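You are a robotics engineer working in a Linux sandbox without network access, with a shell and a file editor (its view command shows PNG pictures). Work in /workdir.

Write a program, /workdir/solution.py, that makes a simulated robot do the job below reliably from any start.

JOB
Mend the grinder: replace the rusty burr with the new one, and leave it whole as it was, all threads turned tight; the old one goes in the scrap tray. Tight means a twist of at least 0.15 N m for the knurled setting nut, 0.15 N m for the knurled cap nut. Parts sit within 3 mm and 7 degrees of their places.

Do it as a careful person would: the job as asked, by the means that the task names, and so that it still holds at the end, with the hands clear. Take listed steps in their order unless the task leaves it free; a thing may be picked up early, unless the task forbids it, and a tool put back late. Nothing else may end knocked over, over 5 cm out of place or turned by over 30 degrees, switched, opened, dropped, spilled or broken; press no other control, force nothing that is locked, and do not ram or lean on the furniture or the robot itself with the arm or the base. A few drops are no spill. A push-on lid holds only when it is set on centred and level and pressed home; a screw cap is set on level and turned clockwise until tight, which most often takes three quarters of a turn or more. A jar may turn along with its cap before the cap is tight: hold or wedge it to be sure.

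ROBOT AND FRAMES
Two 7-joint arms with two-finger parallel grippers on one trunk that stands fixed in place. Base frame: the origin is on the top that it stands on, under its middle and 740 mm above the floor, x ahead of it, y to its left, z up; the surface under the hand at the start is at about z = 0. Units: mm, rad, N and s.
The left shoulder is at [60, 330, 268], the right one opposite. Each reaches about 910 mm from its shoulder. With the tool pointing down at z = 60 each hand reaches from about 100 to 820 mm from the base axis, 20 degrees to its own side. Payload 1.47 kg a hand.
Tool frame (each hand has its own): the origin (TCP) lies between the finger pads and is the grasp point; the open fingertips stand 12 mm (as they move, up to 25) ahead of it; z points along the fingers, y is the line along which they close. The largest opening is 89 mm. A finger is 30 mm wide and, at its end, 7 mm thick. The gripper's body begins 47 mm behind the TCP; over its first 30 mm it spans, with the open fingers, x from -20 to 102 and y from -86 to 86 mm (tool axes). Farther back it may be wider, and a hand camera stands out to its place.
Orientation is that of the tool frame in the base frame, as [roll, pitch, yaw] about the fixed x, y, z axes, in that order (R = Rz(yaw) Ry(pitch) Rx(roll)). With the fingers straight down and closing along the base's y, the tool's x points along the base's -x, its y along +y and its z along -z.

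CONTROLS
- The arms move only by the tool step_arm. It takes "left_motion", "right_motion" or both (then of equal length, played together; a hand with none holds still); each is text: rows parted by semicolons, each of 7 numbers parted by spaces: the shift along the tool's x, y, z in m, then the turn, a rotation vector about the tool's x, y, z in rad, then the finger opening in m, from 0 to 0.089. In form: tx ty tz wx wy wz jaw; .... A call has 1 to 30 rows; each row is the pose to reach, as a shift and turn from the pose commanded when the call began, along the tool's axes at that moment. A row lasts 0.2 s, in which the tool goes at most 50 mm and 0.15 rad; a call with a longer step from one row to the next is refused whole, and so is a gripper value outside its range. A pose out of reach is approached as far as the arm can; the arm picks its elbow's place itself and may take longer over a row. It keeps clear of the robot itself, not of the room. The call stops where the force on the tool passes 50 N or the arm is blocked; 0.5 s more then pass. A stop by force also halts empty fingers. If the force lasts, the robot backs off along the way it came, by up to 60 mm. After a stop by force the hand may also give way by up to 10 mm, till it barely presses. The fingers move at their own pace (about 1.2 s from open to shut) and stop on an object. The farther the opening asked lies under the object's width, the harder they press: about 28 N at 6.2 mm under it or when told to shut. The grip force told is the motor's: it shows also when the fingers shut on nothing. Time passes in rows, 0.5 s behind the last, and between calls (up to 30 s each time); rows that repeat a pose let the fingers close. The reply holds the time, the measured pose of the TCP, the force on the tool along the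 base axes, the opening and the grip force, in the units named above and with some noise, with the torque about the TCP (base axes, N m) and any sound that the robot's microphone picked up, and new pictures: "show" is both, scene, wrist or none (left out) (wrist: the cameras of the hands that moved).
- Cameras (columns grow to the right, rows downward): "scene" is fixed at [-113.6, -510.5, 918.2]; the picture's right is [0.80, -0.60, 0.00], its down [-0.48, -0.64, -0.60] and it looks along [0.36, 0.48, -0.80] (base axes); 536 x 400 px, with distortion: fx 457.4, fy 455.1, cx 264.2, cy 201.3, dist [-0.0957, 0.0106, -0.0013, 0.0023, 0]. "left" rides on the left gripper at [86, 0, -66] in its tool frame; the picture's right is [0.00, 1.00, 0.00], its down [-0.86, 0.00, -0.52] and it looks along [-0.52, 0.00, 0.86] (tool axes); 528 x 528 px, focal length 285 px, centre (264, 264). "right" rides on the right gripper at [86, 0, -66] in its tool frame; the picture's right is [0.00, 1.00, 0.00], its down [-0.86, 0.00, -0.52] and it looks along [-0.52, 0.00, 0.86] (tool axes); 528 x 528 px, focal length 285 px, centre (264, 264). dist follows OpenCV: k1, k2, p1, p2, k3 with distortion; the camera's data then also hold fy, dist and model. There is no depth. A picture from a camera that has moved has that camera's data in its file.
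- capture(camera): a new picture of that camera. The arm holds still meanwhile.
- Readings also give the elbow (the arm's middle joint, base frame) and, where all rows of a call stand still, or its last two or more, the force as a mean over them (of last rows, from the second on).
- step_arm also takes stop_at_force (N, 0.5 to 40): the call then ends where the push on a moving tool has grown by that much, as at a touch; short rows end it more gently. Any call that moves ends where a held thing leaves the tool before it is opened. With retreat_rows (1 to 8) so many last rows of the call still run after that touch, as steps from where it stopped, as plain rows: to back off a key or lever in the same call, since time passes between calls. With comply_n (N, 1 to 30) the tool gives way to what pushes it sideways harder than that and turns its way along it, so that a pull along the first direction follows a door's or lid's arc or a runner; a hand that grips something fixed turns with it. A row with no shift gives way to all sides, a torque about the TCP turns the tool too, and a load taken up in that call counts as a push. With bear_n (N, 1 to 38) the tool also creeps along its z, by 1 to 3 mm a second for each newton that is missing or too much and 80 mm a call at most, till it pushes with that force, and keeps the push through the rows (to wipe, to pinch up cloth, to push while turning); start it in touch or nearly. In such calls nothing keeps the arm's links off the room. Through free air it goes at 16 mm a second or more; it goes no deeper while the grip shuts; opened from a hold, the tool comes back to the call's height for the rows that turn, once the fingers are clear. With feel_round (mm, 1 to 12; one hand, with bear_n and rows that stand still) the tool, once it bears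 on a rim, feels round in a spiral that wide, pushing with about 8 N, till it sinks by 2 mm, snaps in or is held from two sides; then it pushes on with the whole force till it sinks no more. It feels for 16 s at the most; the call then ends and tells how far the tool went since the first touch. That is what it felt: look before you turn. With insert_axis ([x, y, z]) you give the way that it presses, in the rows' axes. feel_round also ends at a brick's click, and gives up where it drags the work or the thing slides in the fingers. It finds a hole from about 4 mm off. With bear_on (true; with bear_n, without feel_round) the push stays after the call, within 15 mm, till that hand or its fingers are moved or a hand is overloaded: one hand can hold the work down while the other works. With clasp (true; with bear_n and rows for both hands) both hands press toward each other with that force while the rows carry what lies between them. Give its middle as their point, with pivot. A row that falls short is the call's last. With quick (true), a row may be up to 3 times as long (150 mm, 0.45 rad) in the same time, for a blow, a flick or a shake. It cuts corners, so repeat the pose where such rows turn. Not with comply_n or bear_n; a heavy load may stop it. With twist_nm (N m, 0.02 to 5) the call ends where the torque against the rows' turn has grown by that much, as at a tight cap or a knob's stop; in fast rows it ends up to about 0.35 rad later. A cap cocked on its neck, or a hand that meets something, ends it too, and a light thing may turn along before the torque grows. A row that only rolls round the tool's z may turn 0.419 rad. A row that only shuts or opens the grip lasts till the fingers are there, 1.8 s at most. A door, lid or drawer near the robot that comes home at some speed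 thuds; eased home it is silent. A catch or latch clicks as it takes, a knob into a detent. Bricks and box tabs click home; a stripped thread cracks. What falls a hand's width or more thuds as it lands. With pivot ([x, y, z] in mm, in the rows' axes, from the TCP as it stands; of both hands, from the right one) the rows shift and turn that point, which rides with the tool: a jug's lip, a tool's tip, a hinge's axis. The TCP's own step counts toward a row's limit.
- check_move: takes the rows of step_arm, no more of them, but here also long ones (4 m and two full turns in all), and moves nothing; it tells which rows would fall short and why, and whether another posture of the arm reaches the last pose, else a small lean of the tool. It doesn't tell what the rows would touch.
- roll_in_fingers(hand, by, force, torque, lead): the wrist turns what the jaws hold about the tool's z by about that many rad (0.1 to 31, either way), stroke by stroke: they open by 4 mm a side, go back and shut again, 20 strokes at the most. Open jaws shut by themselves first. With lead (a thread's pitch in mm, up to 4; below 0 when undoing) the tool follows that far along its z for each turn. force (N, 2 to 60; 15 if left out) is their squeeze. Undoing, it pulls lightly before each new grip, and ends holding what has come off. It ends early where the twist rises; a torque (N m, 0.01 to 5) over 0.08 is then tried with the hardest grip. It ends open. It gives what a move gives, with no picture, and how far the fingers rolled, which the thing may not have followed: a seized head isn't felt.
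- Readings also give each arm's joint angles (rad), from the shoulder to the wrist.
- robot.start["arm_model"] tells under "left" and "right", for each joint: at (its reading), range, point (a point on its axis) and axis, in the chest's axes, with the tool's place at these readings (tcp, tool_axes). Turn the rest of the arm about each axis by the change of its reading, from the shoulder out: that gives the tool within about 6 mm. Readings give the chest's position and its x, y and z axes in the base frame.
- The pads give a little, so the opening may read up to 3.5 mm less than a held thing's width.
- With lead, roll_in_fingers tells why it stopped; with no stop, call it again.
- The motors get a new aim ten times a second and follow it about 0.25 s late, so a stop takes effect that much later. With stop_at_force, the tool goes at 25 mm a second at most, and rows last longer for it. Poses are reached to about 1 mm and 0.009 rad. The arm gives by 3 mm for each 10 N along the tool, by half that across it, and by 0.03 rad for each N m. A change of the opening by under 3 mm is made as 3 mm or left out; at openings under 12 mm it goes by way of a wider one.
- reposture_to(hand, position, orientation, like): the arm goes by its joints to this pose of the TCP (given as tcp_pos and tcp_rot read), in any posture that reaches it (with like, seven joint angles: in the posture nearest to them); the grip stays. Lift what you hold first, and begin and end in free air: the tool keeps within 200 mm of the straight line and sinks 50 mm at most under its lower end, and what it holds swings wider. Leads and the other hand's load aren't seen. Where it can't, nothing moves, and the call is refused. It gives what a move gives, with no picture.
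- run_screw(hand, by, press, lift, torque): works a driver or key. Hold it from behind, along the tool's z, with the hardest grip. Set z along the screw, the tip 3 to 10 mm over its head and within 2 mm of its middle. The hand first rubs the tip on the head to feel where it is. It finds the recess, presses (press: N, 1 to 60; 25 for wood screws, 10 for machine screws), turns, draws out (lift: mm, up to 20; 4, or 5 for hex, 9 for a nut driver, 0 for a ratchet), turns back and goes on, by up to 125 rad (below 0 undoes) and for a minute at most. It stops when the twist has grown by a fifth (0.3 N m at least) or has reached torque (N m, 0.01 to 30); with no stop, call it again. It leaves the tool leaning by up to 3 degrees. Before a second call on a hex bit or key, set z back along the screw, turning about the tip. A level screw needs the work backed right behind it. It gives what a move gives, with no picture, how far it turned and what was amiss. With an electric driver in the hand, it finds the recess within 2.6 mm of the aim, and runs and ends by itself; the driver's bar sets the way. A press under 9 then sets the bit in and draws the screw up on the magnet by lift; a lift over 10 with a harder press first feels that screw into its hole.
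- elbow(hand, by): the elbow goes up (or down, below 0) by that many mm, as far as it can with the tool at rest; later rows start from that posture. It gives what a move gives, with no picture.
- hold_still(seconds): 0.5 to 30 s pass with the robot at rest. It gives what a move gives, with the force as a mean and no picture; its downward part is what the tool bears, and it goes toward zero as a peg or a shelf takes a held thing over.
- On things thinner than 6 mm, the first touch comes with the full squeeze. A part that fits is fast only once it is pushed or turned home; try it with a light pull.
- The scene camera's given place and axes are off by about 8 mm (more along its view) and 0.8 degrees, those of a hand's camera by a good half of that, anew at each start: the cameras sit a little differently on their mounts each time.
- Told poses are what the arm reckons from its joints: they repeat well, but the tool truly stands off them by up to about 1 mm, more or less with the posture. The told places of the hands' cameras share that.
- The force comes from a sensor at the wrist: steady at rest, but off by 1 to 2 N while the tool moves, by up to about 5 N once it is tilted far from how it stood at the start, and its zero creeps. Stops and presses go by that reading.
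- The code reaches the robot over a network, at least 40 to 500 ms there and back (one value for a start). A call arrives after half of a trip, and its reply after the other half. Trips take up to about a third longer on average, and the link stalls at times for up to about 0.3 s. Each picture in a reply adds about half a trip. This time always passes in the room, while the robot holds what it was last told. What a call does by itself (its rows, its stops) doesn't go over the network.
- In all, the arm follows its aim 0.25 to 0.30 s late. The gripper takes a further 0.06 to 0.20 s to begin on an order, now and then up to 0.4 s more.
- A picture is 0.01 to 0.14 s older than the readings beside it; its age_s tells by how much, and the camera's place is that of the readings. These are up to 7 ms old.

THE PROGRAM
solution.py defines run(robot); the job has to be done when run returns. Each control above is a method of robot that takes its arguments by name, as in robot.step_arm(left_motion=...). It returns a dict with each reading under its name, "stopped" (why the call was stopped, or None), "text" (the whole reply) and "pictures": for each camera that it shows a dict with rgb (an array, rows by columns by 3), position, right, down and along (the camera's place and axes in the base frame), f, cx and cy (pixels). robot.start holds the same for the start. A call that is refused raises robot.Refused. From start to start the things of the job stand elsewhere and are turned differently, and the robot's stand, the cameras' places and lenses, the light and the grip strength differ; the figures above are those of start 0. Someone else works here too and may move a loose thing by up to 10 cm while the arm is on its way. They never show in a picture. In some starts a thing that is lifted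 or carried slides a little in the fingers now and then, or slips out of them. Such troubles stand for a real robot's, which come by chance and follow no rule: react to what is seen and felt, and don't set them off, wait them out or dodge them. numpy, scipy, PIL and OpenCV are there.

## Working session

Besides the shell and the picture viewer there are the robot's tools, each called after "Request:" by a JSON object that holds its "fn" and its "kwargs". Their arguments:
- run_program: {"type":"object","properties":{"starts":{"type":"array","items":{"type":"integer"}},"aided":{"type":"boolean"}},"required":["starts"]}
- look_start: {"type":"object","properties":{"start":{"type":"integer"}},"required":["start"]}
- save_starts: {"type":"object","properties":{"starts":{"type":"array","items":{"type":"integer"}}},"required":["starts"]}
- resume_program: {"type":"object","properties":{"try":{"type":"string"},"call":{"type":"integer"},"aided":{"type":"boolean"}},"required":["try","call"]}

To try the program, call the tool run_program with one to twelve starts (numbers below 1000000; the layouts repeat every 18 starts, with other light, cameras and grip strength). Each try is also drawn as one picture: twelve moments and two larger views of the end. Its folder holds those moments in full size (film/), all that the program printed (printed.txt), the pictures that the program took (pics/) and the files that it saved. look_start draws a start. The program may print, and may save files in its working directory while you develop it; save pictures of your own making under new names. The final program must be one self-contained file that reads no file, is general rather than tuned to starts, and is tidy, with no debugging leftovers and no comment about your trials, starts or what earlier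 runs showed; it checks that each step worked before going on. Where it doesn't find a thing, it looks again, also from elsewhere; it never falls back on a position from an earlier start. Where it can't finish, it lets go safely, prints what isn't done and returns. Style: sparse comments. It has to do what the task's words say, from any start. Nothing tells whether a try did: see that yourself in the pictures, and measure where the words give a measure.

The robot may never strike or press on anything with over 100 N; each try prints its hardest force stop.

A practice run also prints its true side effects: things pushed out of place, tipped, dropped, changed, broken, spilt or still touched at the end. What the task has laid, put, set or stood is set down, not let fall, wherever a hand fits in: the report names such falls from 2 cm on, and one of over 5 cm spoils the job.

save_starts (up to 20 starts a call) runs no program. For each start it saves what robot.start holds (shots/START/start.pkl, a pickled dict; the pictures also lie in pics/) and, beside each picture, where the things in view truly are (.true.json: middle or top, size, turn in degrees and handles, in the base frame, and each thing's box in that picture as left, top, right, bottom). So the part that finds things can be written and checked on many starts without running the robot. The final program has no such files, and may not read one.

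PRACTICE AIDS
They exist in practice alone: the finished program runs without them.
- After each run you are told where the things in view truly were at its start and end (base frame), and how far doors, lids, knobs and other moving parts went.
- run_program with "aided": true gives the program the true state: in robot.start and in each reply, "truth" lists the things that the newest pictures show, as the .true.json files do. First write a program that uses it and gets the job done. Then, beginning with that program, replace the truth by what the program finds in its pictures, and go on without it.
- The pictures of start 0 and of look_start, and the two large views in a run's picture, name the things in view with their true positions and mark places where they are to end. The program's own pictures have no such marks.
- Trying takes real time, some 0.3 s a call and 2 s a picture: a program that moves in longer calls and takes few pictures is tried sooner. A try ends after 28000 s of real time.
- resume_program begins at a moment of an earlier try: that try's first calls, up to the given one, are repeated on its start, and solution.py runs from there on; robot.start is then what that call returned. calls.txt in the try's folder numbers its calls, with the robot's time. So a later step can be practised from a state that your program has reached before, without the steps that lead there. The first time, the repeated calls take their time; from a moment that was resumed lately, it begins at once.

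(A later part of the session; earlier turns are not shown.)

```bash
cd /workdir; cat shots/1/pics/000_scene.true.json | python3 -m json.tool --compact | sed 's/},{/}\n{/g'; mkdir -p dev; cat > dev/lib0.py <<'EOF'
import numpy as np, cv2, pickle, math
from scipy.spatial.transform import Rotation as Rot

def rpy(v): return Rot.from_euler('xyz', v).as_matrix()
def Rz(a): return Rot.from_rotvec([0,0,a]).as_matrix()
def Ry(a): return Rot.from_rotvec([0,a,0]).as_matrix()
def Rx(a): return Rot.from_rotvec([a,0,0]).as_matrix()
DOWN=np.diag([-1.,1,-1])
def down(yaw=0,pitch=0): return Rz(yaw)@Ry(pitch)@DOWN
CAM=np.array([86.,0,-66])

class B:
    def __init__(s,robot):
        s.r=robot; s.last=robot.start; s.jaw={h:min(89,robot.start[h+'_opening']) for h in('left','right')}; s.n=0
    def upd(s,d):
        s.last={**s.last,**d}; return d
    def pos(s,h): return np.array(s.last[h+'_tcp_pos'],float)
    def rot(s,h): return rpy(s.last[h+'_tcp_rot'])
    def move(s,h,p=None,R=None,jaw=None,step=40,astep=0.13,hold=0,**kw):
        p0,R0=s.pos(h),s.rot(h)
        p=p0 if p is None else np.array(p,float); R=R0 if R is None else R
        if jaw is not None: s.jaw[h]=jaw
        d=R0.T@(p-p0); w=Rot.from_matrix(R0.T@R).as_rotvec()
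        n=max(1,int(np.ceil(max(np.linalg.norm(d)/step,np.linalg.norm(w)/astep))))
        if n+hold>30:
            s.move(h,(p0+p)/2,R0@Rot.from_rotvec(w/2).as_matrix(),step=step,astep=astep)
            return s.move(h,p,R,step=step,astep=astep,hold=hold,**kw)
        rows=[list(d*min(1,k/n)/1000)+list(w*min(1,k/n))+[s.jaw[h]/1000] for k in range(1,n+1+hold)]
        t=';'.join(' '.join('%.5f'%x for x in r) for r in rows)
        r=s.upd(s.r.step_arm(**{h+'_motion':t},**kw))
        print('move',h,np.round(p,1),'->',r[h+'_tcp_pos'],r[h+'_tcp_rot'],'F',r[h+'_ft_force'],'T',r[h+'_torque'],'o',r[h+'_opening'],r[h+'_grip_force'],'q',r[h+'_joint angles'],r['stopped'],'t',r['clock'])
        return r
    def shot(s,h,name):
        r=s.r.capture(camera=h); p=r['pictures'][h]
        pickle.dump({'pic':p,'truth':r.get('truth'),'last':{k:v for k,v in s.last.items() if k not in('pictures',)}},open(name+'.pkl','wb'))
        cv2.imwrite(name+'.png',p['rgb'][...,::-1]); return p
    def look(s,h,target,dist,yaw,pitch,name):
        R=down(yaw,pitch); a=R@np.array([-0.517,0,0.856])
        c=np.array(target)-a*dist
        s.move(h,c-R@CAM,R); return s.shot(h,name)
EOF
cat dev/lib0.py > solution.py; cat >> solution.py <<'EOF'
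def run(robot):
    b=B(robot)
    print(robot.start.keys())
    b.move('left',[330,250,400])
    h='right'
    b.look(h,[540,-90,133],290,0,-0.35,'leaf_all')
    print(b.last['text'])
    for i,(y,x,z) in enumerate([(-10,575,180),(-170,575,180),(-170,500,80),(-10,500,80)]):
        b.look(h,[x,y,z],190,0,-0.25,'leaf%d'%i)
    b.move(h,[330,-125,330],down())
    b.look(h,[170,-125,140],230,0,0.3,'g0')
    b.look(h,[170,-125,160],170,0,0,'g1')
    b.move(h,[170,-125,240]); b.shot(h,'g2')
    b.move(h,[170,-125,240],down(0.8)); b.shot(h,'g3')
    b.move(h,[170,-125,240],down(1.6)); b.shot(h,'g4')
    b.move(h,[265,-378,240],down(0.8))
    b.move(h,[265,-378,80],down(0.8)); b.shot(h,'b0')
    b.move(h,[265,-378,80],down(0.)); b.shot(h,'b1')
EOF
```

```text
{"time_s":0.0,"things":[{"name":"hand grinder","centre":[305.0,129.0,91.0],"size":[120.0,120.0,181.0],"yaw":-125.0,"tilt":0,"foot_top_z":[0.0,181.0],"box":[252,196,307,247]}
{"name":"new burr","centre":[315.0,-178.0,23.0],"size":[36.0,36.0,34.0],"yaw":-90.0,"tilt":0,"foot_top_z":[6.0,40.0],"box":[326,149,338,164]}
{"name":"spacer sleeve","centre":[305.0,129.0,122.0],"size":[19.0,19.0,16.0],"yaw":-125.0,"tilt":0,"foot_top_z":[114.0,130.0],"box":[277,198,285,202]}
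{"name":"brass hopper","centre":[305.0,129.0,114.0],"size":[100.0,100.0,67.0],"yaw":-125.0,"tilt":0,"foot_top_z":[80.0,147.0],"box":[262,182,300,218]}
{"name":"grinder crank","centre":[284.0,98.0,175.0],"size":[96.0,24.0,35.0],"yaw":-125.0,"tilt":0,"foot_top_z":[158.0,193.0],"box":[277,171,313,192]}
{"name":"knurled setting nut","centre":[305.0,129.0,152.0],"size":[32.0,32.0,11.0],"yaw":-125.0,"tilt":0,"foot_top_z":[147.0,158.0],"box":[275,186,287,196]}
{"name":"knurled cap nut","centre":[305.0,129.0,180.0],"size":[26.0,26.0,20.0],"yaw":-125.0,"tilt":0,"foot_top_z":[170.0,190.0],"box":[276,178,287,189]}
{"name":"rusty burr","centre":[305.0,129.0,97.0],"size":[36.0,36.0,34.0],"yaw":-125.0,"tilt":0,"foot_top_z":[80.0,114.0],"box":[274,200,287,210]}
{"name":"mill scrap","top":[306.0,396.0,4.0],"size":[124.0,104.0],"yaw":-97.0}
{"name":"leaflet","centre":[591.0,112.0,133.0],"size":[420.0,193.0,265.0],"yaw":-94.0,"tilt":0,"foot_top_z":[0.0,265.0],"box":[121,67,273,237]}
{"name":"hand grinder drawer","centre":[292.0,138.0,28.0],"handles":[[254.0,164.0,32.0]],"moves":"slides","axis":[-0.82,0.57,0.0],"now":0.0,"shut_open":[0.0,60.0],"box":[272,225,300,240]}
{"name":"scrap tray","centre":[306.0,396.0,15.0],"size":[130.0,110.0,30.0],"yaw":-97.0,"tilt":0,"foot_top_z":[0.0,30.0],"box":[187,261,251,321]}
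{"name":"leaflet","centre":[609.0,352.0,753.0],"size":[420.0,193.0,265.0],"yaw":-90.0,"tilt":0,"foot_top_z":[620.0,885.0],"box":[-12,-6,201,106]}
{"name":"yellow t-shirt","centre":[563.0,491.0,32.0],"corners":[[611.0,373.0,8.0],[662.0,447.0,2.0],[493.0,591.0,4.0],[462.0,542.0,4.0]],"top_z":111.0,"own_corners":[[484.0,487.0,1.0],[556.0,495.0,1.0],[612.0,393.0,1.0],[509.0,568.0,1.0]],"lies_open":0.21,"neck":[647.0,469.0,5.0],"box":[86,227,153,310]}
{"name":"spares mat","centre":[315.0,-178.0,3.0],"size":[110.0,110.0,6.0],"yaw":-90.0,"tilt":0,"foot_top_z":[0.0,6.0],"box":[308,143,351,178]}]}
```

Request:
{"fn": "run_program", "kwargs": {"starts": [0], "aided": true}}

```text
start 0: the program ran to its end; ended at 33 s after 27 calls; force stops 0; side effects: none; picture: runs/002_start0/film.png
truly, at the start (base frame, mm): hand grinder middle [170.0, -125.0, 91.0], turned -117.0 degrees; new burr middle [265.0, -378.0, 23.0], turned -90.0 degrees; spacer sleeve middle [170.0, -125.0, 122.0], turned -117.0 degrees; brass hopper middle [170.0, -125.0, 114.0], turned -117.0 degrees; grinder crank middle [153.0, -159.0, 175.0], turned -117.0 degrees; knurled setting nut middle [170.0, -125.0, 152.0], turned -117.0 degrees; knurled cap nut middle [170.0, -125.0, 180.0], turned -117.0 degrees; rusty burr middle [170.0, -125.0, 97.0], turned -117.0 degrees; mill scrap top [263.0, 219.0, 4.0], turned -103.0 degrees; leaflet middle [542.0, -87.0, 133.0], turned -92.0 degrees; spares mat middle [265.0, -378.0, 3.0], turned -90.0 degrees; checked napkin middle [498.0, -454.0, 22.0], its own corners [[586.0, -397.0, 1.0], [525.0, -505.0, 1.0], [519.0, -530.0, 1.0], [391.0, -335.0, 1.0]], 26% lying open
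truly, at the end (base frame, mm): hand grinder middle [170.0, -125.0, 91.0], turned -117.0 degrees; new burr middle [265.0, -378.0, 23.0], turned -90.0 degrees; brass hopper middle [170.0, -125.0, 114.0], turned -117.0 degrees; grinder crank middle [153.0, -159.0, 175.0], turned -117.0 degrees; knurled setting nut middle [170.0, -125.0, 152.0], turned -117.0 degrees; knurled cap nut middle [170.0, -125.0, 180.0], turned -117.0 degrees; rusty burr middle [170.0, -125.0, 97.0], turned -117.0 degrees; mill scrap top [263.0, 219.0, 4.0], turned -103.0 degrees; spares mat middle [265.0, -378.0, 3.0], turned -90.0 degrees; checked napkin middle [498.0, -454.0, 22.0], its own corners [[586.0, -397.0, 1.0], [525.0, -505.0, 1.0], [519.0, -530.0, 1.0], [391.0, -335.0, 1.0]], 26% lying open; hand grinder drawer middle [155.0, -118.0, 28.0], slid to 0.0 (shut 0.0, open 60.0); leaflet middle [542.0, -87.0, 133.0], turned -92.0 degrees; scrap tray middle [263.0, 219.0, 15.0], turned -103.0 degrees; yellow t-shirt middle [513.0, 291.0, 32.0], its own corners (two of the hem, then the upper outer ends) [[434.0, 287.0, 1.0], [506.0, 295.0, 1.0], [562.0, 193.0, 1.0], [458.0, 368.0, 1.0]], the middle of its top edge [597.0, 269.0, 5.0], 21% lying open
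truly, parts that move: hand grinder drawer slides from 0 (shut) to 60 (open) mm: 0 at the start, 0 to 0 on the way, 0 at the end
 F [0.3, 0.2, 0.3] T [-0.01, 0.04, -0.01] o 88.8 0.1 q [1.613, 0.354, -1.121, 1.758, 0.22, 1.009, -2.683] None t 7.0
move right [ 539.2 -170.   270.6] -> [539.4, -169.3, 269.8] [3.135, 0.248, 3.141] F [0.3, 0.0, 0.1] T [0.0, 0.05, 0.01] o 88.8 0.0 q [1.672, -0.244, -1.232, 2.061, -0.4, 0.963, -2.52] None t 9.1
move right [ 464.2 -170.   170.6] -> [464.3, -171.3, 170.7] [-3.138, 0.253, -3.136] F [0.1, 0.1, -0.3] T [-0.01, 0.0, 0.0] o 88.8 0.0 q [1.468, -0.353, -1.038, 2.457, -0.635, 0.728, -2.271] None t 11.0
move right [464.2 -10.  170.6] -> [465.6, -9.5, 170.3] [-3.135, 0.248, -3.142] F [0.0, 0.3, 0.8] T [-0.03, 0.01, -0.01] o 88.8 0.1 q [1.714, 0.195, -1.021, 2.152, -0.002, 0.702, -2.424] None t 13.1
move right [ 330. -125.  330.] -> [328.9, -126.0, 329.7] [3.133, 0.004, -3.14] F [0.0, 0.1, 0.2] T [-0.01, 0.02, -0.01] o 88.8 0.1 q [1.621, -0.693, -0.688, 2.189, -0.415, 1.518, -2.066] None t 15.4
move right [ 177.2 -125.   274.8] -> [176.5, -125.0, 275.6] [-3.14, -0.3, 3.14] F [-0.2, 0.4, 0.0] T [-0.05, -0.01, 0.03] o 88.8 0.0 q [1.618, -0.864, -0.569, 2.491, -0.138, 1.532, -1.88] None t 17.2
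move right [ 168.1 -125.   239.5] -> [168.2, -125.2, 239.2] [-3.142, -0.004, 3.14] F [0.1, -0.2, 0.3] T [0.05, 0.03, 0.01] o 88.8 0.0 q [1.571, -0.962, -0.367, 2.691, -0.3, 1.388, -1.728] None t 19.1
move right [ 170. -125.  240.] -> [170.3, -124.5, 240.5] [3.14, -0.002, 3.14] F [-0.1, 0.2, 0.1] T [-0.03, -0.01, 0.0] o 88.8 0.1 q [1.569, -0.958, -0.368, 2.686, -0.302, 1.388, -1.733] None t 20.4
move right [ 170. -125.  240.] -> [169.9, -125.0, 239.7] [3.138, -0.002, -2.337] F [-0.1, 0.1, 0.0] T [-0.01, -0.01, 0.01] o 88.8 0.0 q [1.791, -1.045, -0.515, 2.676, -0.44, 1.459, -2.381] None t 22.9
move right [ 170. -125.  240.] -> [170.2, -125.5, 239.9] [3.141, 0.0, -1.543] F [-0.3, 0.2, 0.0] T [-0.03, -0.03, 0.0] o 88.8 0.0 q [2.121, -1.239, -0.677, 2.644, -0.635, 1.637, -2.923] None t 25.4
move right [ 265. -378.  240.] -> [264.2, -378.0, 240.9] [-3.14, 0.0, -2.348] F [-0.3, 0.0, 0.0] T [-0.01, -0.04, 0.0] o 88.8 0.1 q [1.484, -1.829, -0.641, 2.595, -0.829, 2.239, -2.859] None t 27.9
move right [ 265. -378.   80.] -> [265.4, -376.6, 123.6] [-3.14, -0.005, -2.346] F [-0.4, 0.3, 0.0] T [-0.04, -0.04, 0.01] o 88.8 0.0 q [1.143, -2.023, -1.056, 2.887, -1.187, 2.14, -3.06] None t 29.5
move right [ 265. -378.   80.] -> [265.6, -377.6, 80.0] [3.14, 0.0, -3.14] F [-0.2, 0.5, 0.3] T [-0.06, -0.02, 0.0] o 88.8 0.0 q [0.841, -1.695, -1.264, 2.985, -1.285, 1.74, -2.452] None t 32.2
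```

```bash
cd /workdir; ls runs/002_start0 runs/002_start0/*/; head -c 1500 runs/002_start0/printed.txt; cat runs/002_start0/calls.txt | cut -c1-200 | head -8; cat > dev/mont.py <<'EOF'
import sys,cv2,numpy as np
# mont.py out cols scale [rot] files...
out,cols,sc=sys.argv[1],int(sys.argv[2]),float(sys.argv[3]); fs=sys.argv[4:]
rot=False;crop=None
if fs[0]=='rot': rot=True; fs=fs[1:]
if fs[0].startswith('crop='): crop=[int(x) for x in fs[0][5:].split(',')]; fs=fs[1:]
ims=[]
for f in fs:
    im=cv2.imread(f)
    if crop: im=im[crop[1]:crop[3],crop[0]:crop[2]]
    if rot: im=im[::-1,::-1].copy()
    im=cv2.resize(im,None,fx=sc,fy=sc,interpolation=cv2.INTER_CUBIC if sc>1 else cv2.INTER_AREA)
    cv2.putText(im,'/'.join(f.split('/')[-2:])[-34:-4],(3,14),0,0.45,(0,255,255),1)
    ims.append(im)
H=max(i.shape[0] for i in ims);W=max(i.shape[1] for i in ims)
ims=[cv2.copyMakeBorder(i,0,H-i.shape[0],0,W-i.shape[1],0) for i in ims]
while len(ims)%cols: ims.append(ims[0]*0)
cv2.imwrite(out,np.vstack([np.hstack(ims[i:i+cols]) for i in range(0,len(ims),cols)]))
EOF
R=runs/002_start0; python3 dev/mont.py v/a.png 2 1.5 rot $R/leaf0.png $R/leaf1.png $R/leaf3.png $R/leaf2.png;  python3 dev/mont.py v/b.png 3 1 $R/g?.png $R/b1.png
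```

```text
runs/002_start0:
b0.pkl
b0.png
b1.pkl
b1.png
calls.txt
film
film.png
g0.pkl
g0.png
g1.pkl
g1.png
g2.pkl
g2.png
g3.pkl
g3.png
g4.pkl
g4.png
leaf0.pkl
leaf0.png
leaf1.pkl
leaf1.png
leaf2.pkl
leaf2.png
leaf3.pkl
leaf3.png
leaf_all.pkl
leaf_all.png
pics
printed.txt
solution.py

runs/002_start0/film/:
00_0s.png
01_5s.png
02_5s.png
03_11s.png
04_11s.png
05_17s.png
06_17s.png
07_23s.png
08_23s.png
09_28s.png
10_28s.png
11_33s.png

runs/002_start0/pics/:
000_left.json
000_left.png
000_right.json
000_right.png
000_scene.json
000_scene.png
004_right.json
004_right.png
006_right.json
006_right.png
008_right.json
008_right.png
011_right.json
011_right.png
013_right.json
013_right.png
017_right.json
017_right.png
019_right.json
019_right.png
021_right.json
021_right.png
024_right.json
024_right.png
026_right.json
026_right.png
030_right.json
030_right.png
032_right.json
032_right.png
dict_keys(['stopped', 'text', 'clock', 'left_tcp_pos', 'left_tcp_rot', 'left_ft_force', 'left_torque', 'left_opening', 'left_grip_force', 'left_joint angles', 'left_elbow', 'right_tcp_pos', 'right_tcp_rot', 'right_ft_force', 'right_torque', 'right_opening', 'right_grip_force', 'right_joint angles', 'right_elbow', 'chest position', 'chest axes', 'truth', 'pictures', 'arm_model'])
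move left [330. 250. 400.] -> [330.3, 249.9, 399.7] [3.14, 0.0, -3.14] F [0.2, -0.1, 0.1] T [0.01, 0.03, 0.01] o 88.8 0.1 q [0.518, -0.63, -0.141, 2.096, -0.086, 1.67, -2.745] None t 2.7
move right [417.5 -90.  282.3] -> [417.0, -90.0, 282.2] [-3.138, 0.346, -3.14] F [0.3, -0.1, 0.0] T [0.01, 0.02, 0.0] o 88.8 0.0 q [1.634, -0.536, -0.789, 2.295, -0.723, 1.114, -1.974] None t 5.1
clock: 5.1
left_tcp_pos: [330.4, 249.8, 400.7]
left_tcp_rot: [3.14, 0.0, -3.14]
left_ft_force: [0.1, 0.1, 0.0]
left_torque: [-0.02, 0.02, 0.0]
left_opening: 88.8
left_grip_force: 0.1
left_joint angles: [0.52, -0.628, -0.141, 2.091, -0.086, 1.674, -2.745]
left_elbow: [-49.0, 400.9, 536.0]
right_tcp_pos: [417.0, -90.0, 282.2]
right_tcp_rot: [-3.138, 0.346, -3.14]
right_ft_force: [0.3, -0.1, 0.0]
right_torque: [0.01, 0.02, 0.0]
right_opening: 88.8
right_grip_force: 0.0
right_joint angles: [1.634, -0.536, -0.789, 2.295, -0.723, 1.114, -1.974]
right_elbow: [105.0, -445.0, 539.1]
right joints allow a turn about the tool's z of: [5.411, -1.396]
chest position: [0.1, -0.1, 268.0]
chest axes: [[1.0, 0.0, 0.0], [0.0, 1.0, 0.0], [0.0, 01 2.7 s step_arm
2 5.1 s step_arm
3 5.3 s capture
4 7.0 s step_arm
5 7.2 s capture
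6 9.1 s step_arm
7 9.3 s capture
8 11.0 s step_arm
```

View /workdir/v/a.png

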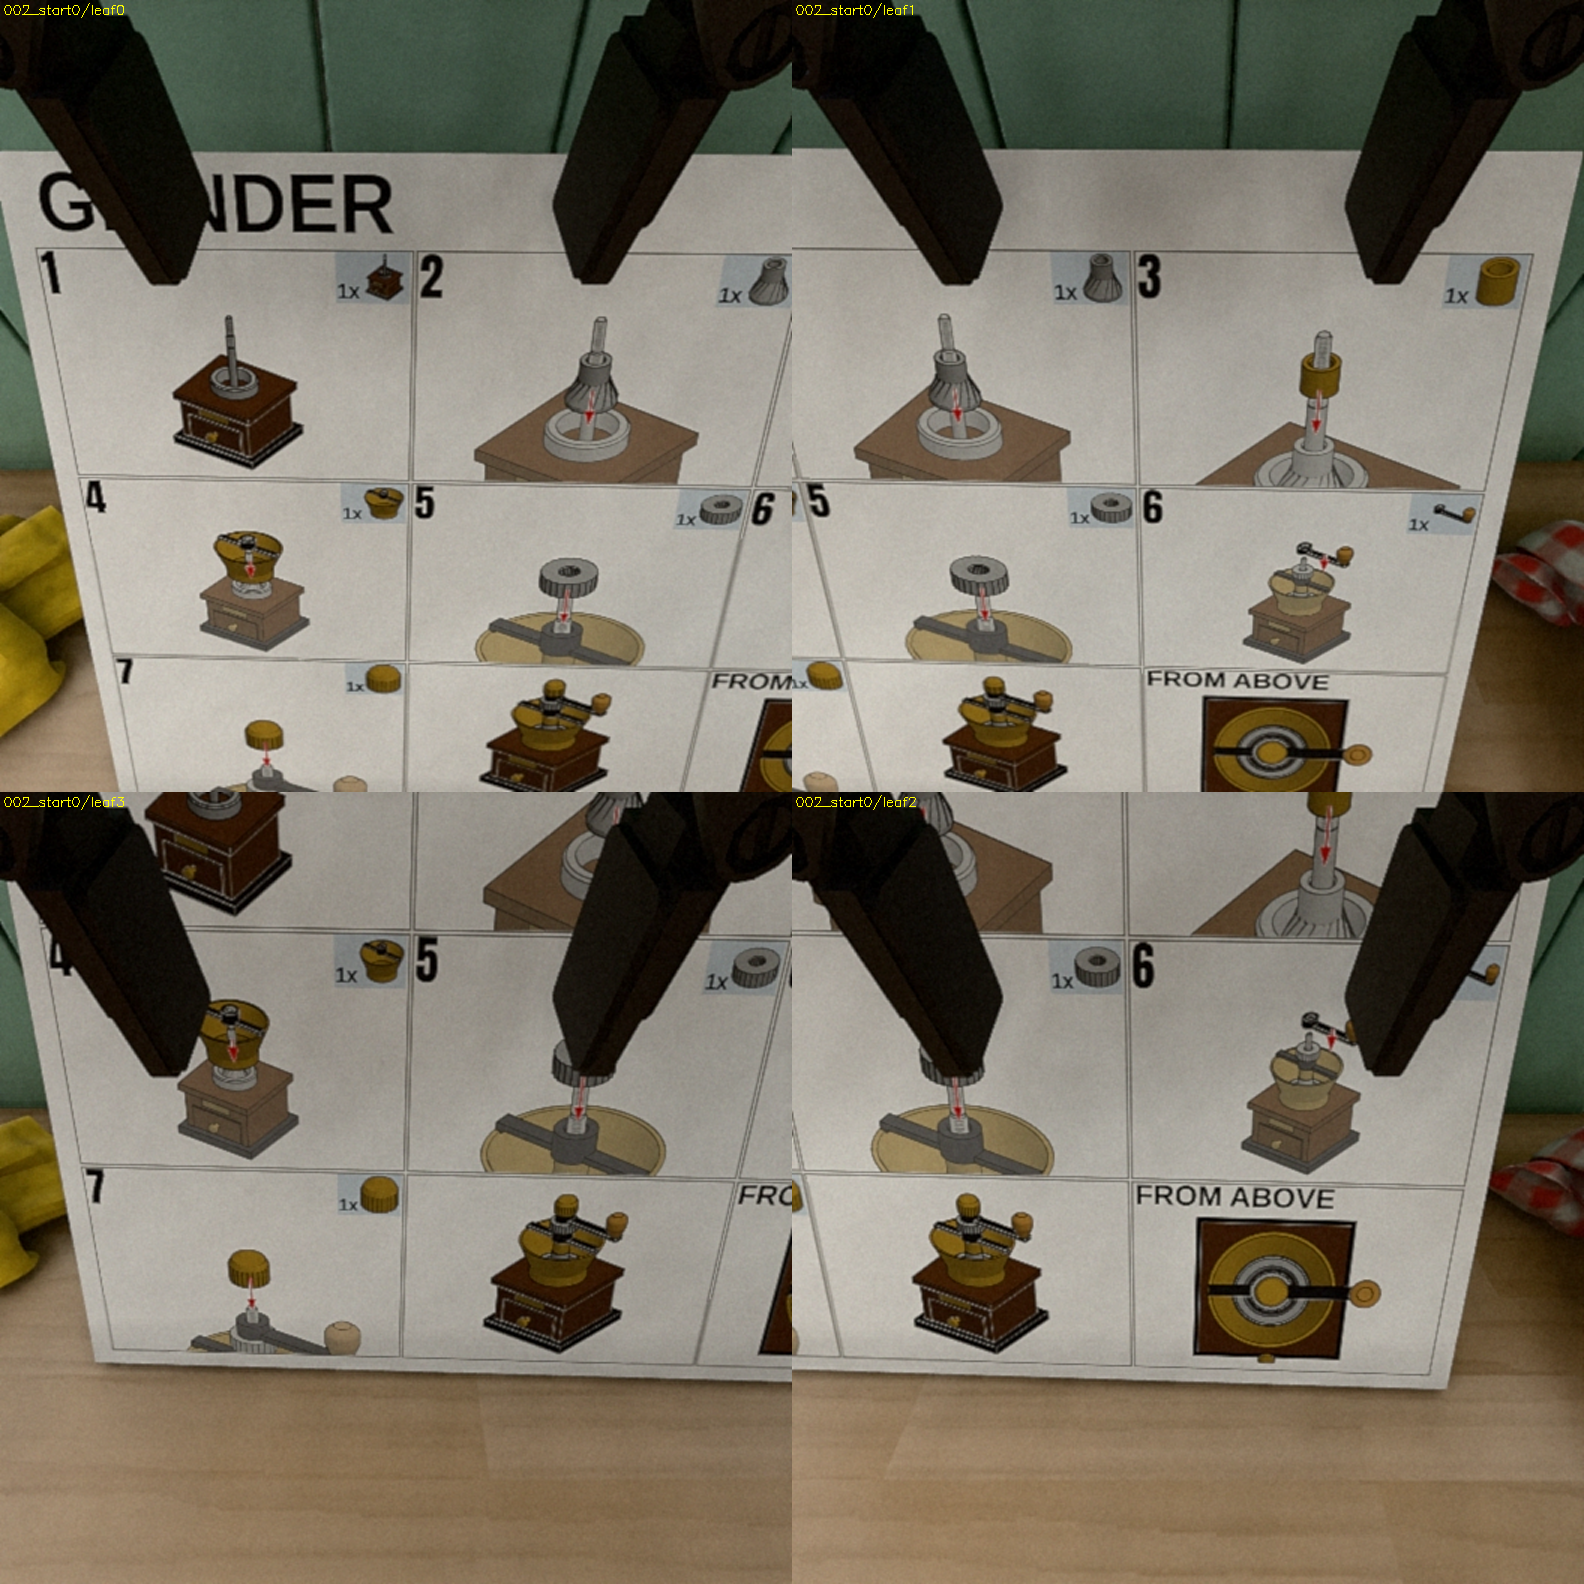

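View /workdir/v/b.png

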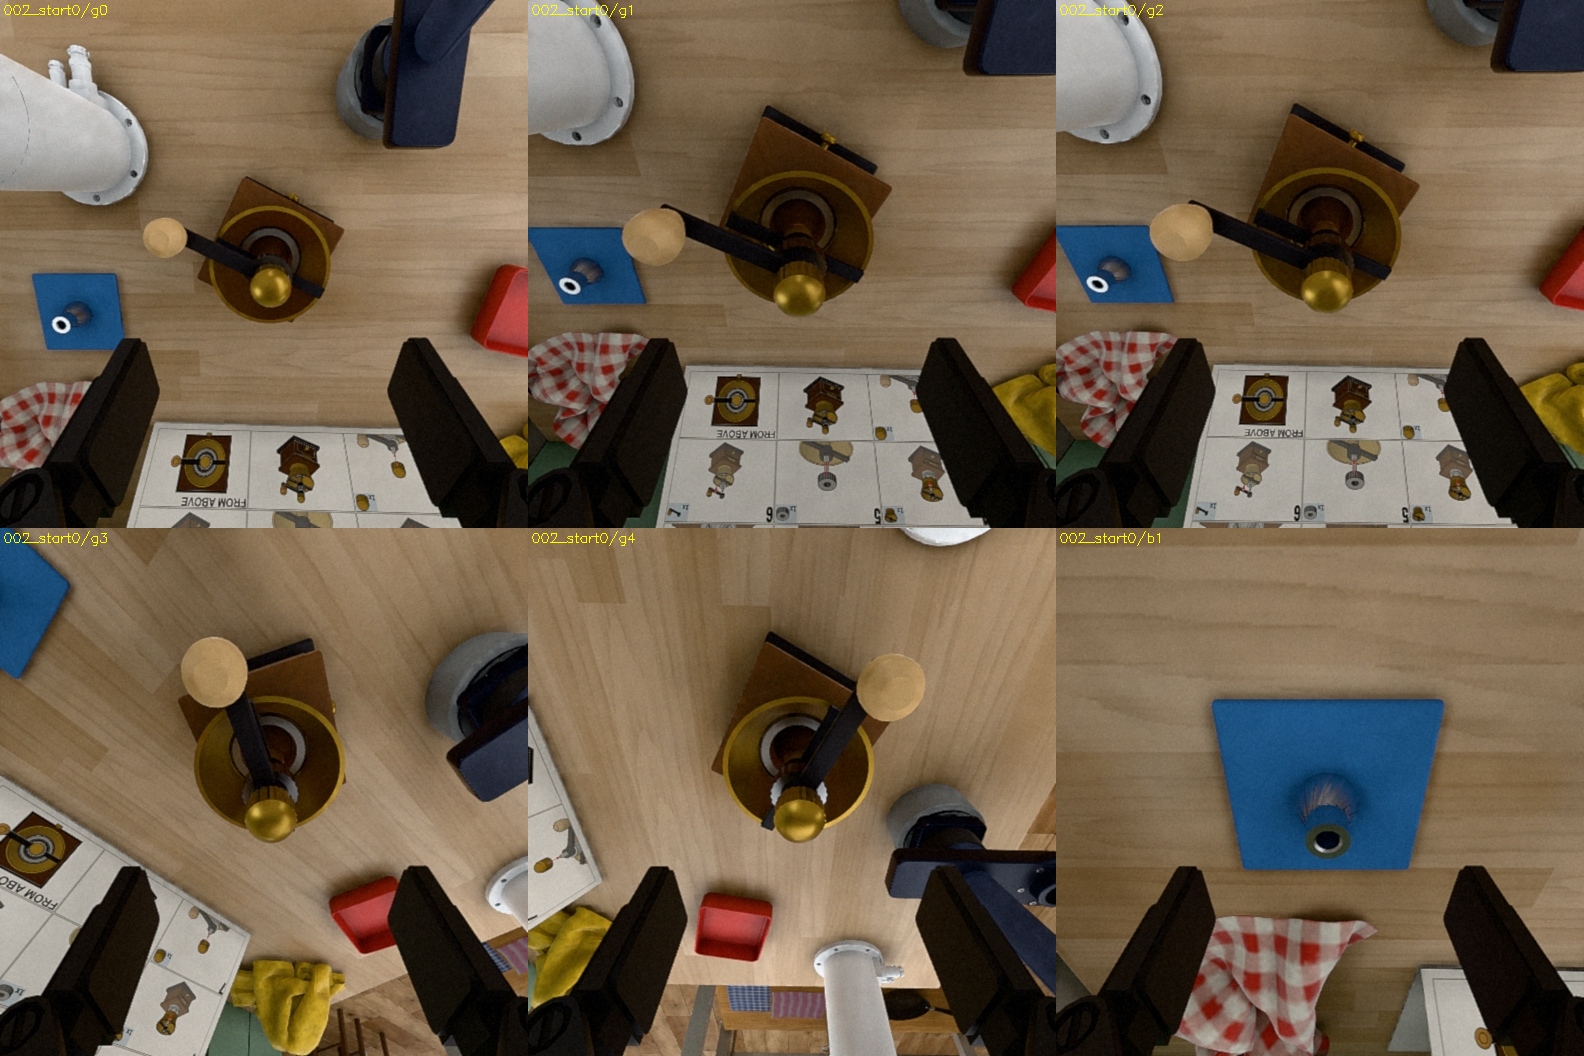

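```bash
cd /workdir; cat dev/lib0.py > solution.py; cat >> solution.py <<'EOF'
def run(robot):
    b=B(robot)
    b.move('right',[330,-380,400])
    h='left'
    b.move(h,[300,100,330],down(-1.2))
    yaw=np.radians(-117+360)+np.pi/2-2*np.pi
    for i,(t,d,y,p) in enumerate([([170,-125,160],190,-1.57,-0.7),([170,-125,165],165,-1.57,-0.95),([170,-125,165],170,-2.1,-0.95),([170,-125,160],190,-2.7,-0.7)]):
        b.look(h,t,d+60,y,p,'far%d'%i)
    b.move(h,[260,60,330],down(-1.2))
    b.move(h,[300,60,100],down(-1.2))
    for j in (89,60,36,20,0):
        b.move(h,[300,60,36],down(-1.2),jaw=j,hold=5)
        r=b.move(h,[300,60,5],step=2,stop_at_force=3)
        print(r['text'].split('\n')[0:2])
        r=b.upd(robot.hold_still(seconds=0.5)); print(r['left_tcp_pos'],r['left_ft_force'],r['left_opening'])
        b.move(h,[300,60,40]); b.shot(h,'jaw%d'%j)
    for k in range(4):
        b.move(h,[300,60,100],down(-1.2),hold=1)
    for k in range(4):
        b.move(h,[300+0.3*k,60,100],down(-1.2),hold=1)
    print(robot.check_move(left_motion='0 0 -0.1 0 0 0 0.05; 0 0 -0.1 0 0 3 0.05;0.5 0 -0.6 0 0 0 0.05'))
EOF
```

```text
(no output)
```

Request:
{"fn": "run_program", "kwargs": {"starts": [0]}}

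```text
start 0: the program ran to its end; ended at 63 s after 46 calls; force stops 0; side effects: none; picture: runs/003_start0/film.png
truly, at the start (base frame, mm): hand grinder middle [170.0, -125.0, 91.0], turned -117.0 degrees; new burr middle [265.0, -378.0, 23.0], turned -90.0 degrees; spacer sleeve middle [170.0, -125.0, 122.0], turned -117.0 degrees; brass hopper middle [170.0, -125.0, 114.0], turned -117.0 degrees; grinder crank middle [153.0, -159.0, 175.0], turned -117.0 degrees; knurled setting nut middle [170.0, -125.0, 152.0], turned -117.0 degrees; knurled cap nut middle [170.0, -125.0, 180.0], turned -117.0 degrees; rusty burr middle [170.0, -125.0, 97.0], turned -117.0 degrees; mill scrap top [263.0, 219.0, 4.0], turned -103.0 degrees; leaflet middle [542.0, -87.0, 133.0], turned -92.0 degrees; spares mat middle [265.0, -378.0, 3.0], turned -90.0 degrees; checked napkin middle [498.0, -454.0, 22.0], its own corners [[586.0, -397.0, 1.0], [525.0, -505.0, 1.0], [519.0, -530.0, 1.0], [391.0, -335.0, 1.0]], 26% lying open
truly, at the end (base frame, mm): hand grinder middle [170.0, -125.0, 91.0], turned -117.0 degrees; new burr middle [265.0, -378.0, 23.0], turned -90.0 degrees; brass hopper middle [170.0, -125.0, 114.0], turned -117.0 degrees; grinder crank middle [153.0, -159.0, 175.0], turned -117.0 degrees; knurled setting nut middle [170.0, -125.0, 152.0], turned -117.0 degrees; knurled cap nut middle [170.0, -125.0, 180.0], turned -117.0 degrees; rusty burr middle [170.0, -125.0, 97.0], turned -117.0 degrees; mill scrap top [263.0, 219.0, 4.0], turned -103.0 degrees; scrap tray middle [263.0, 219.0, 15.0], turned -103.0 degrees; hand grinder drawer middle [155.0, -118.0, 28.0], slid to 0.0 (shut 0.0, open 60.0); leaflet middle [542.0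, -87.0, 133.0], turned -92.0 degrees; yellow t-shirt middle [513.0, 291.0, 32.0], its own corners (two of the hem, then the upper outer ends) [[434.0, 287.0, 1.0], [506.0, 295.0, 1.0], [562.0, 193.0, 1.0], [458.0, 368.0, 1.0]], the middle of its top edge [597.0, 269.0, 5.0], 21% lying open; spares mat middle [265.0, -378.0, 3.0], turned -90.0 degrees; checked napkin middle [498.0, -454.0, 22.0], its own corners [[586.0, -397.0, 1.0], [525.0, -505.0, 1.0], [519.0, -530.0, 1.0], [391.0, -335.0, 1.0]], 26% lying open
truly, parts that move: hand grinder drawer slides from 0 (shut) to 60 (open) mm: 0 at the start, 0 to 0 on the way, 0 at the end
 -0.002, 1.934] F [-0.1, 0.2, 0.7] T [0.0, 0.01, 0.01] o 0.0 22.7 q [2.436, -1.059, -1.665, 2.522, -1.321, 1.11, -2.616] stopped in row 8 (left hand): the force on the tool changed by as much as was asked; the commanded pose now lies on the row's line, as far along as the tool got t 50.3
['clock: 50.3', 'left_tcp_pos: [300.2, 59.6, 24.5]']
[300.3, 59.6, 24.5] [-0.2, 0.1, 0.5] 0.0
move left [300.  60.  40.] -> [299.5, 60.0, 40.0] [-3.14, -0.001, 1.935] F [-0.1, 0.4, 0.0] T [-0.07, 0.0, 0.0] o 0.0 22.6 q [2.409, -1.049, -1.607, 2.527, -1.274, 1.131, -2.632] None t 52.5
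move left [300.  60. 100.] -> [300.1, 59.8, 100.0] [-3.14, -0.002, 1.944] F [-0.1, 0.0, 0.2] T [-0.01, -0.01, 0.0] o 0.0 22.8 q [2.321, -1.028, -1.4, 2.506, -1.103, 1.236, -2.686] None t 54.3
move left [300.  60. 100.] -> [299.6, 59.6, 99.9] [3.133, 0.0, 1.942] F [-0.2, 0.1, 0.1] T [-0.02, -0.02, 0.0] o 0.0 22.7 q [2.325, -1.033, -1.396, 2.512, -1.115, 1.243, -2.674] None t 55.4
move left [300.  60. 100.] -> [300.0, 59.8, 99.8] [-3.138, -0.003, 1.944] F [0.1, 0.3, -0.1] T [-0.04, 0.03, 0.0] o 0.0 22.4 q [2.325, -1.038, -1.4, 2.506, -1.108, 1.244, -2.683] None t 56.6
move left [300.  60. 100.] -> [300.4, 60.6, 99.9] [-3.138, -0.003, 1.944] F [0.1, -0.1, 0.3] T [0.01, 0.02, 0.0] o 0.0 22.9 q [2.321, -1.038, -1.4, 2.506, -1.108, 1.246, -2.684] None t 57.8
move left [300.  60. 100.] -> [299.7, 59.7, 100.7] [3.14, 0.003, 1.936] F [0.1, 0.2, 0.0] T [-0.04, 0.02, 0.0] o 0.0 22.4 q [2.318, -1.038, -1.395, 2.512, -1.114, 1.243, -2.688] None t 59.0
move left [300.3  60.  100. ] -> [300.3, 60.7, 99.5] [3.14, 0.003, 1.944] F [0.1, 0.1, -0.2] T [-0.01, 0.02, 0.01] o 0.0 22.8 q [2.316, -1.038, -1.398, 2.513, -1.115, 1.239, -2.681] None t 60.1
move left [300.6  60.  100. ] -> [301.0, 60.2, 99.5] [3.14, 0.003, 1.944] F [0.1, -0.3, 0.1] T [0.04, 0.02, 0.0] o 0.0 23.2 q [2.32, -1.037, -1.4, 2.51, -1.115, 1.239, -2.681] None t 61.5
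move left [300.9  60.  100. ] -> [300.6, 59.2, 100.6] [-3.138, -0.004, 1.936] F [-0.2, 0.3, -0.2] T [-0.05, -0.03, 0.0] o 0.0 22.6 q [2.328, -1.037, -1.4, 2.501, -1.105, 1.246, -2.693] None t 62.6
{'stopped': None, 'text': 'left hand would fall short: row 2, 3 (row 2: joint 2, 7 at its end (1 is at the shoulder); short by 1.0 mm and 2.304 rad; no clear posture reaches the last pose from here)', 'left hand would fall short': 'row 2, 3 (row 2: joint 2, 7 at its end (1 is at the shoulder); short by 1.0 mm and 2.304 rad; no clear posture reaches the last pose from here)', 'pictures': {}}
```

```bash
cd /workdir; R=runs/003_start0; grep -v "^move" $R/printed.txt | cut -c1-150|head -20; head -8 $R/printed.txt | cut -c1-220; python3 dev/mont.py v/a.png 2 2.2 rot crop=100,70,430,400 $R/far?.png; python3 dev/mont.py v/b.png 3 0.8 $R/jaw*.png $R/film/03*
```

```text
['clock: 22.8', 'left_tcp_pos: [300.6, 59.3, 12.5]']
[300.6, 59.5, 12.5] [0.1, 0.1, 0.3] 88.8
['clock: 29.8', 'left_tcp_pos: [300.2, 60.1, 21.1]']
[300.3, 60.1, 21.1] [-0.2, 0.3, 0.5] 60.0
['clock: 36.7', 'left_tcp_pos: [300.8, 59.3, 24.7]']
[300.9, 59.2, 24.7] [-0.1, 0.3, 0.4] 36.0
['clock: 43.5', 'left_tcp_pos: [300.2, 59.9, 25.3]']
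[300.2, 60.1, 25.3] [-0.2, 0.0, 0.5] 20.0
['clock: 50.3', 'left_tcp_pos: [300.2, 59.6, 24.5]']
[300.3, 59.6, 24.5] [-0.2, 0.1, 0.5] 0.0
{'stopped': None, 'text': 'left hand would fall short: row 2, 3 (row 2: joint 2, 7 at its end (1 is at the shoulder); short by 1.0 mm and 2.304 rad; n
move right [ 330. -380.  400.] -> [329.9, -380.4, 399.9] [3.136, 0.002, 3.14] F [0.0, 0.2, -0.1] T [-0.04, 0.0, 0.0] o 88.8 0.1 q [1.3, -1.098, -0.623, 2.039, -0.613, 2.021, -2.457] None t 1.1
move left [300. 100. 330.] -> [300.1, 100.3, 331.2] [3.14, 0.0, 1.939] F [-0.1, 0.1, 0.0] T [-0.02, -0.01, 0.0] o 88.8 0.2 q [1.866, -0.778, -0.738, 2.182, -0.494, 1.587, -3.061] None t 4.7
move left [169.9   3.4 245.3] -> [169.8, 2.8, 244.3] [3.138, 0.7, 1.571] F [-0.1, 0.2, 0.4] T [0.03, -0.01, 0.01] o 88.8 0.0 q [1.976, -1.326, -0.915, 2.902, -1.08, 0.798, -2.838] None t 7.7
move left [169.9  -4.4 214. ] -> [171.2, -4.4, 214.2] [-3.138, 0.949, 1.578] F [-0.1, 0.4, 0.1] T [-0.02, -0.02, 0.03] o 88.8 0.0 q [1.848, -1.258, -1.285, 3.023, -1.616, 0.374, -2.7] None t 9.2
move left [233.4 -16.6 214.4] -> [186.0, -7.2, 214.2] [-3.131, 0.955, 1.447] F [-0.1, 0.3, 0.3] T [0.01, -0.02, 0.03] o 88.8 0.0 q [1.923, -1.494, -1.415, 2.962, -1.463, 0.569, -3.063] None t 10.8
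move left [286.1 -70.1 245.3] -> [187.9, -8.3, 214.7] [-3.142, 0.949, 1.426] F [0.0, 0.3, 0.3] T [0.01, -0.01, 0.02] o 88.8 0.0 q [1.976, -1.784, -1.452, 2.946, -1.56, 0.853, -3.063] None t 12.1
move left [260.  60. 330.] -> [260.1, 59.1, 330.3] [-3.136, 0.0, 1.941] F [0.1, -0.2, 0.1] T [0.01, 0.01, 0.0] o 88.8 0.0 q [2.328, -0.981, -0.836, 2.143, -0.67, 1.735, -2.698] None t 15.0
move left [300.  60. 100.] -> [300.0, 61.6, 99.5] [3.138, -0.009, 1.941] F [0.0, 0.5, -0.1] T [-0.06, 0.0, -0.01] o 88.8 0.0 q [2.332, -1.073, -1.396, 2.505, -1.131, 1.283, -2.669] None t 17.0
```

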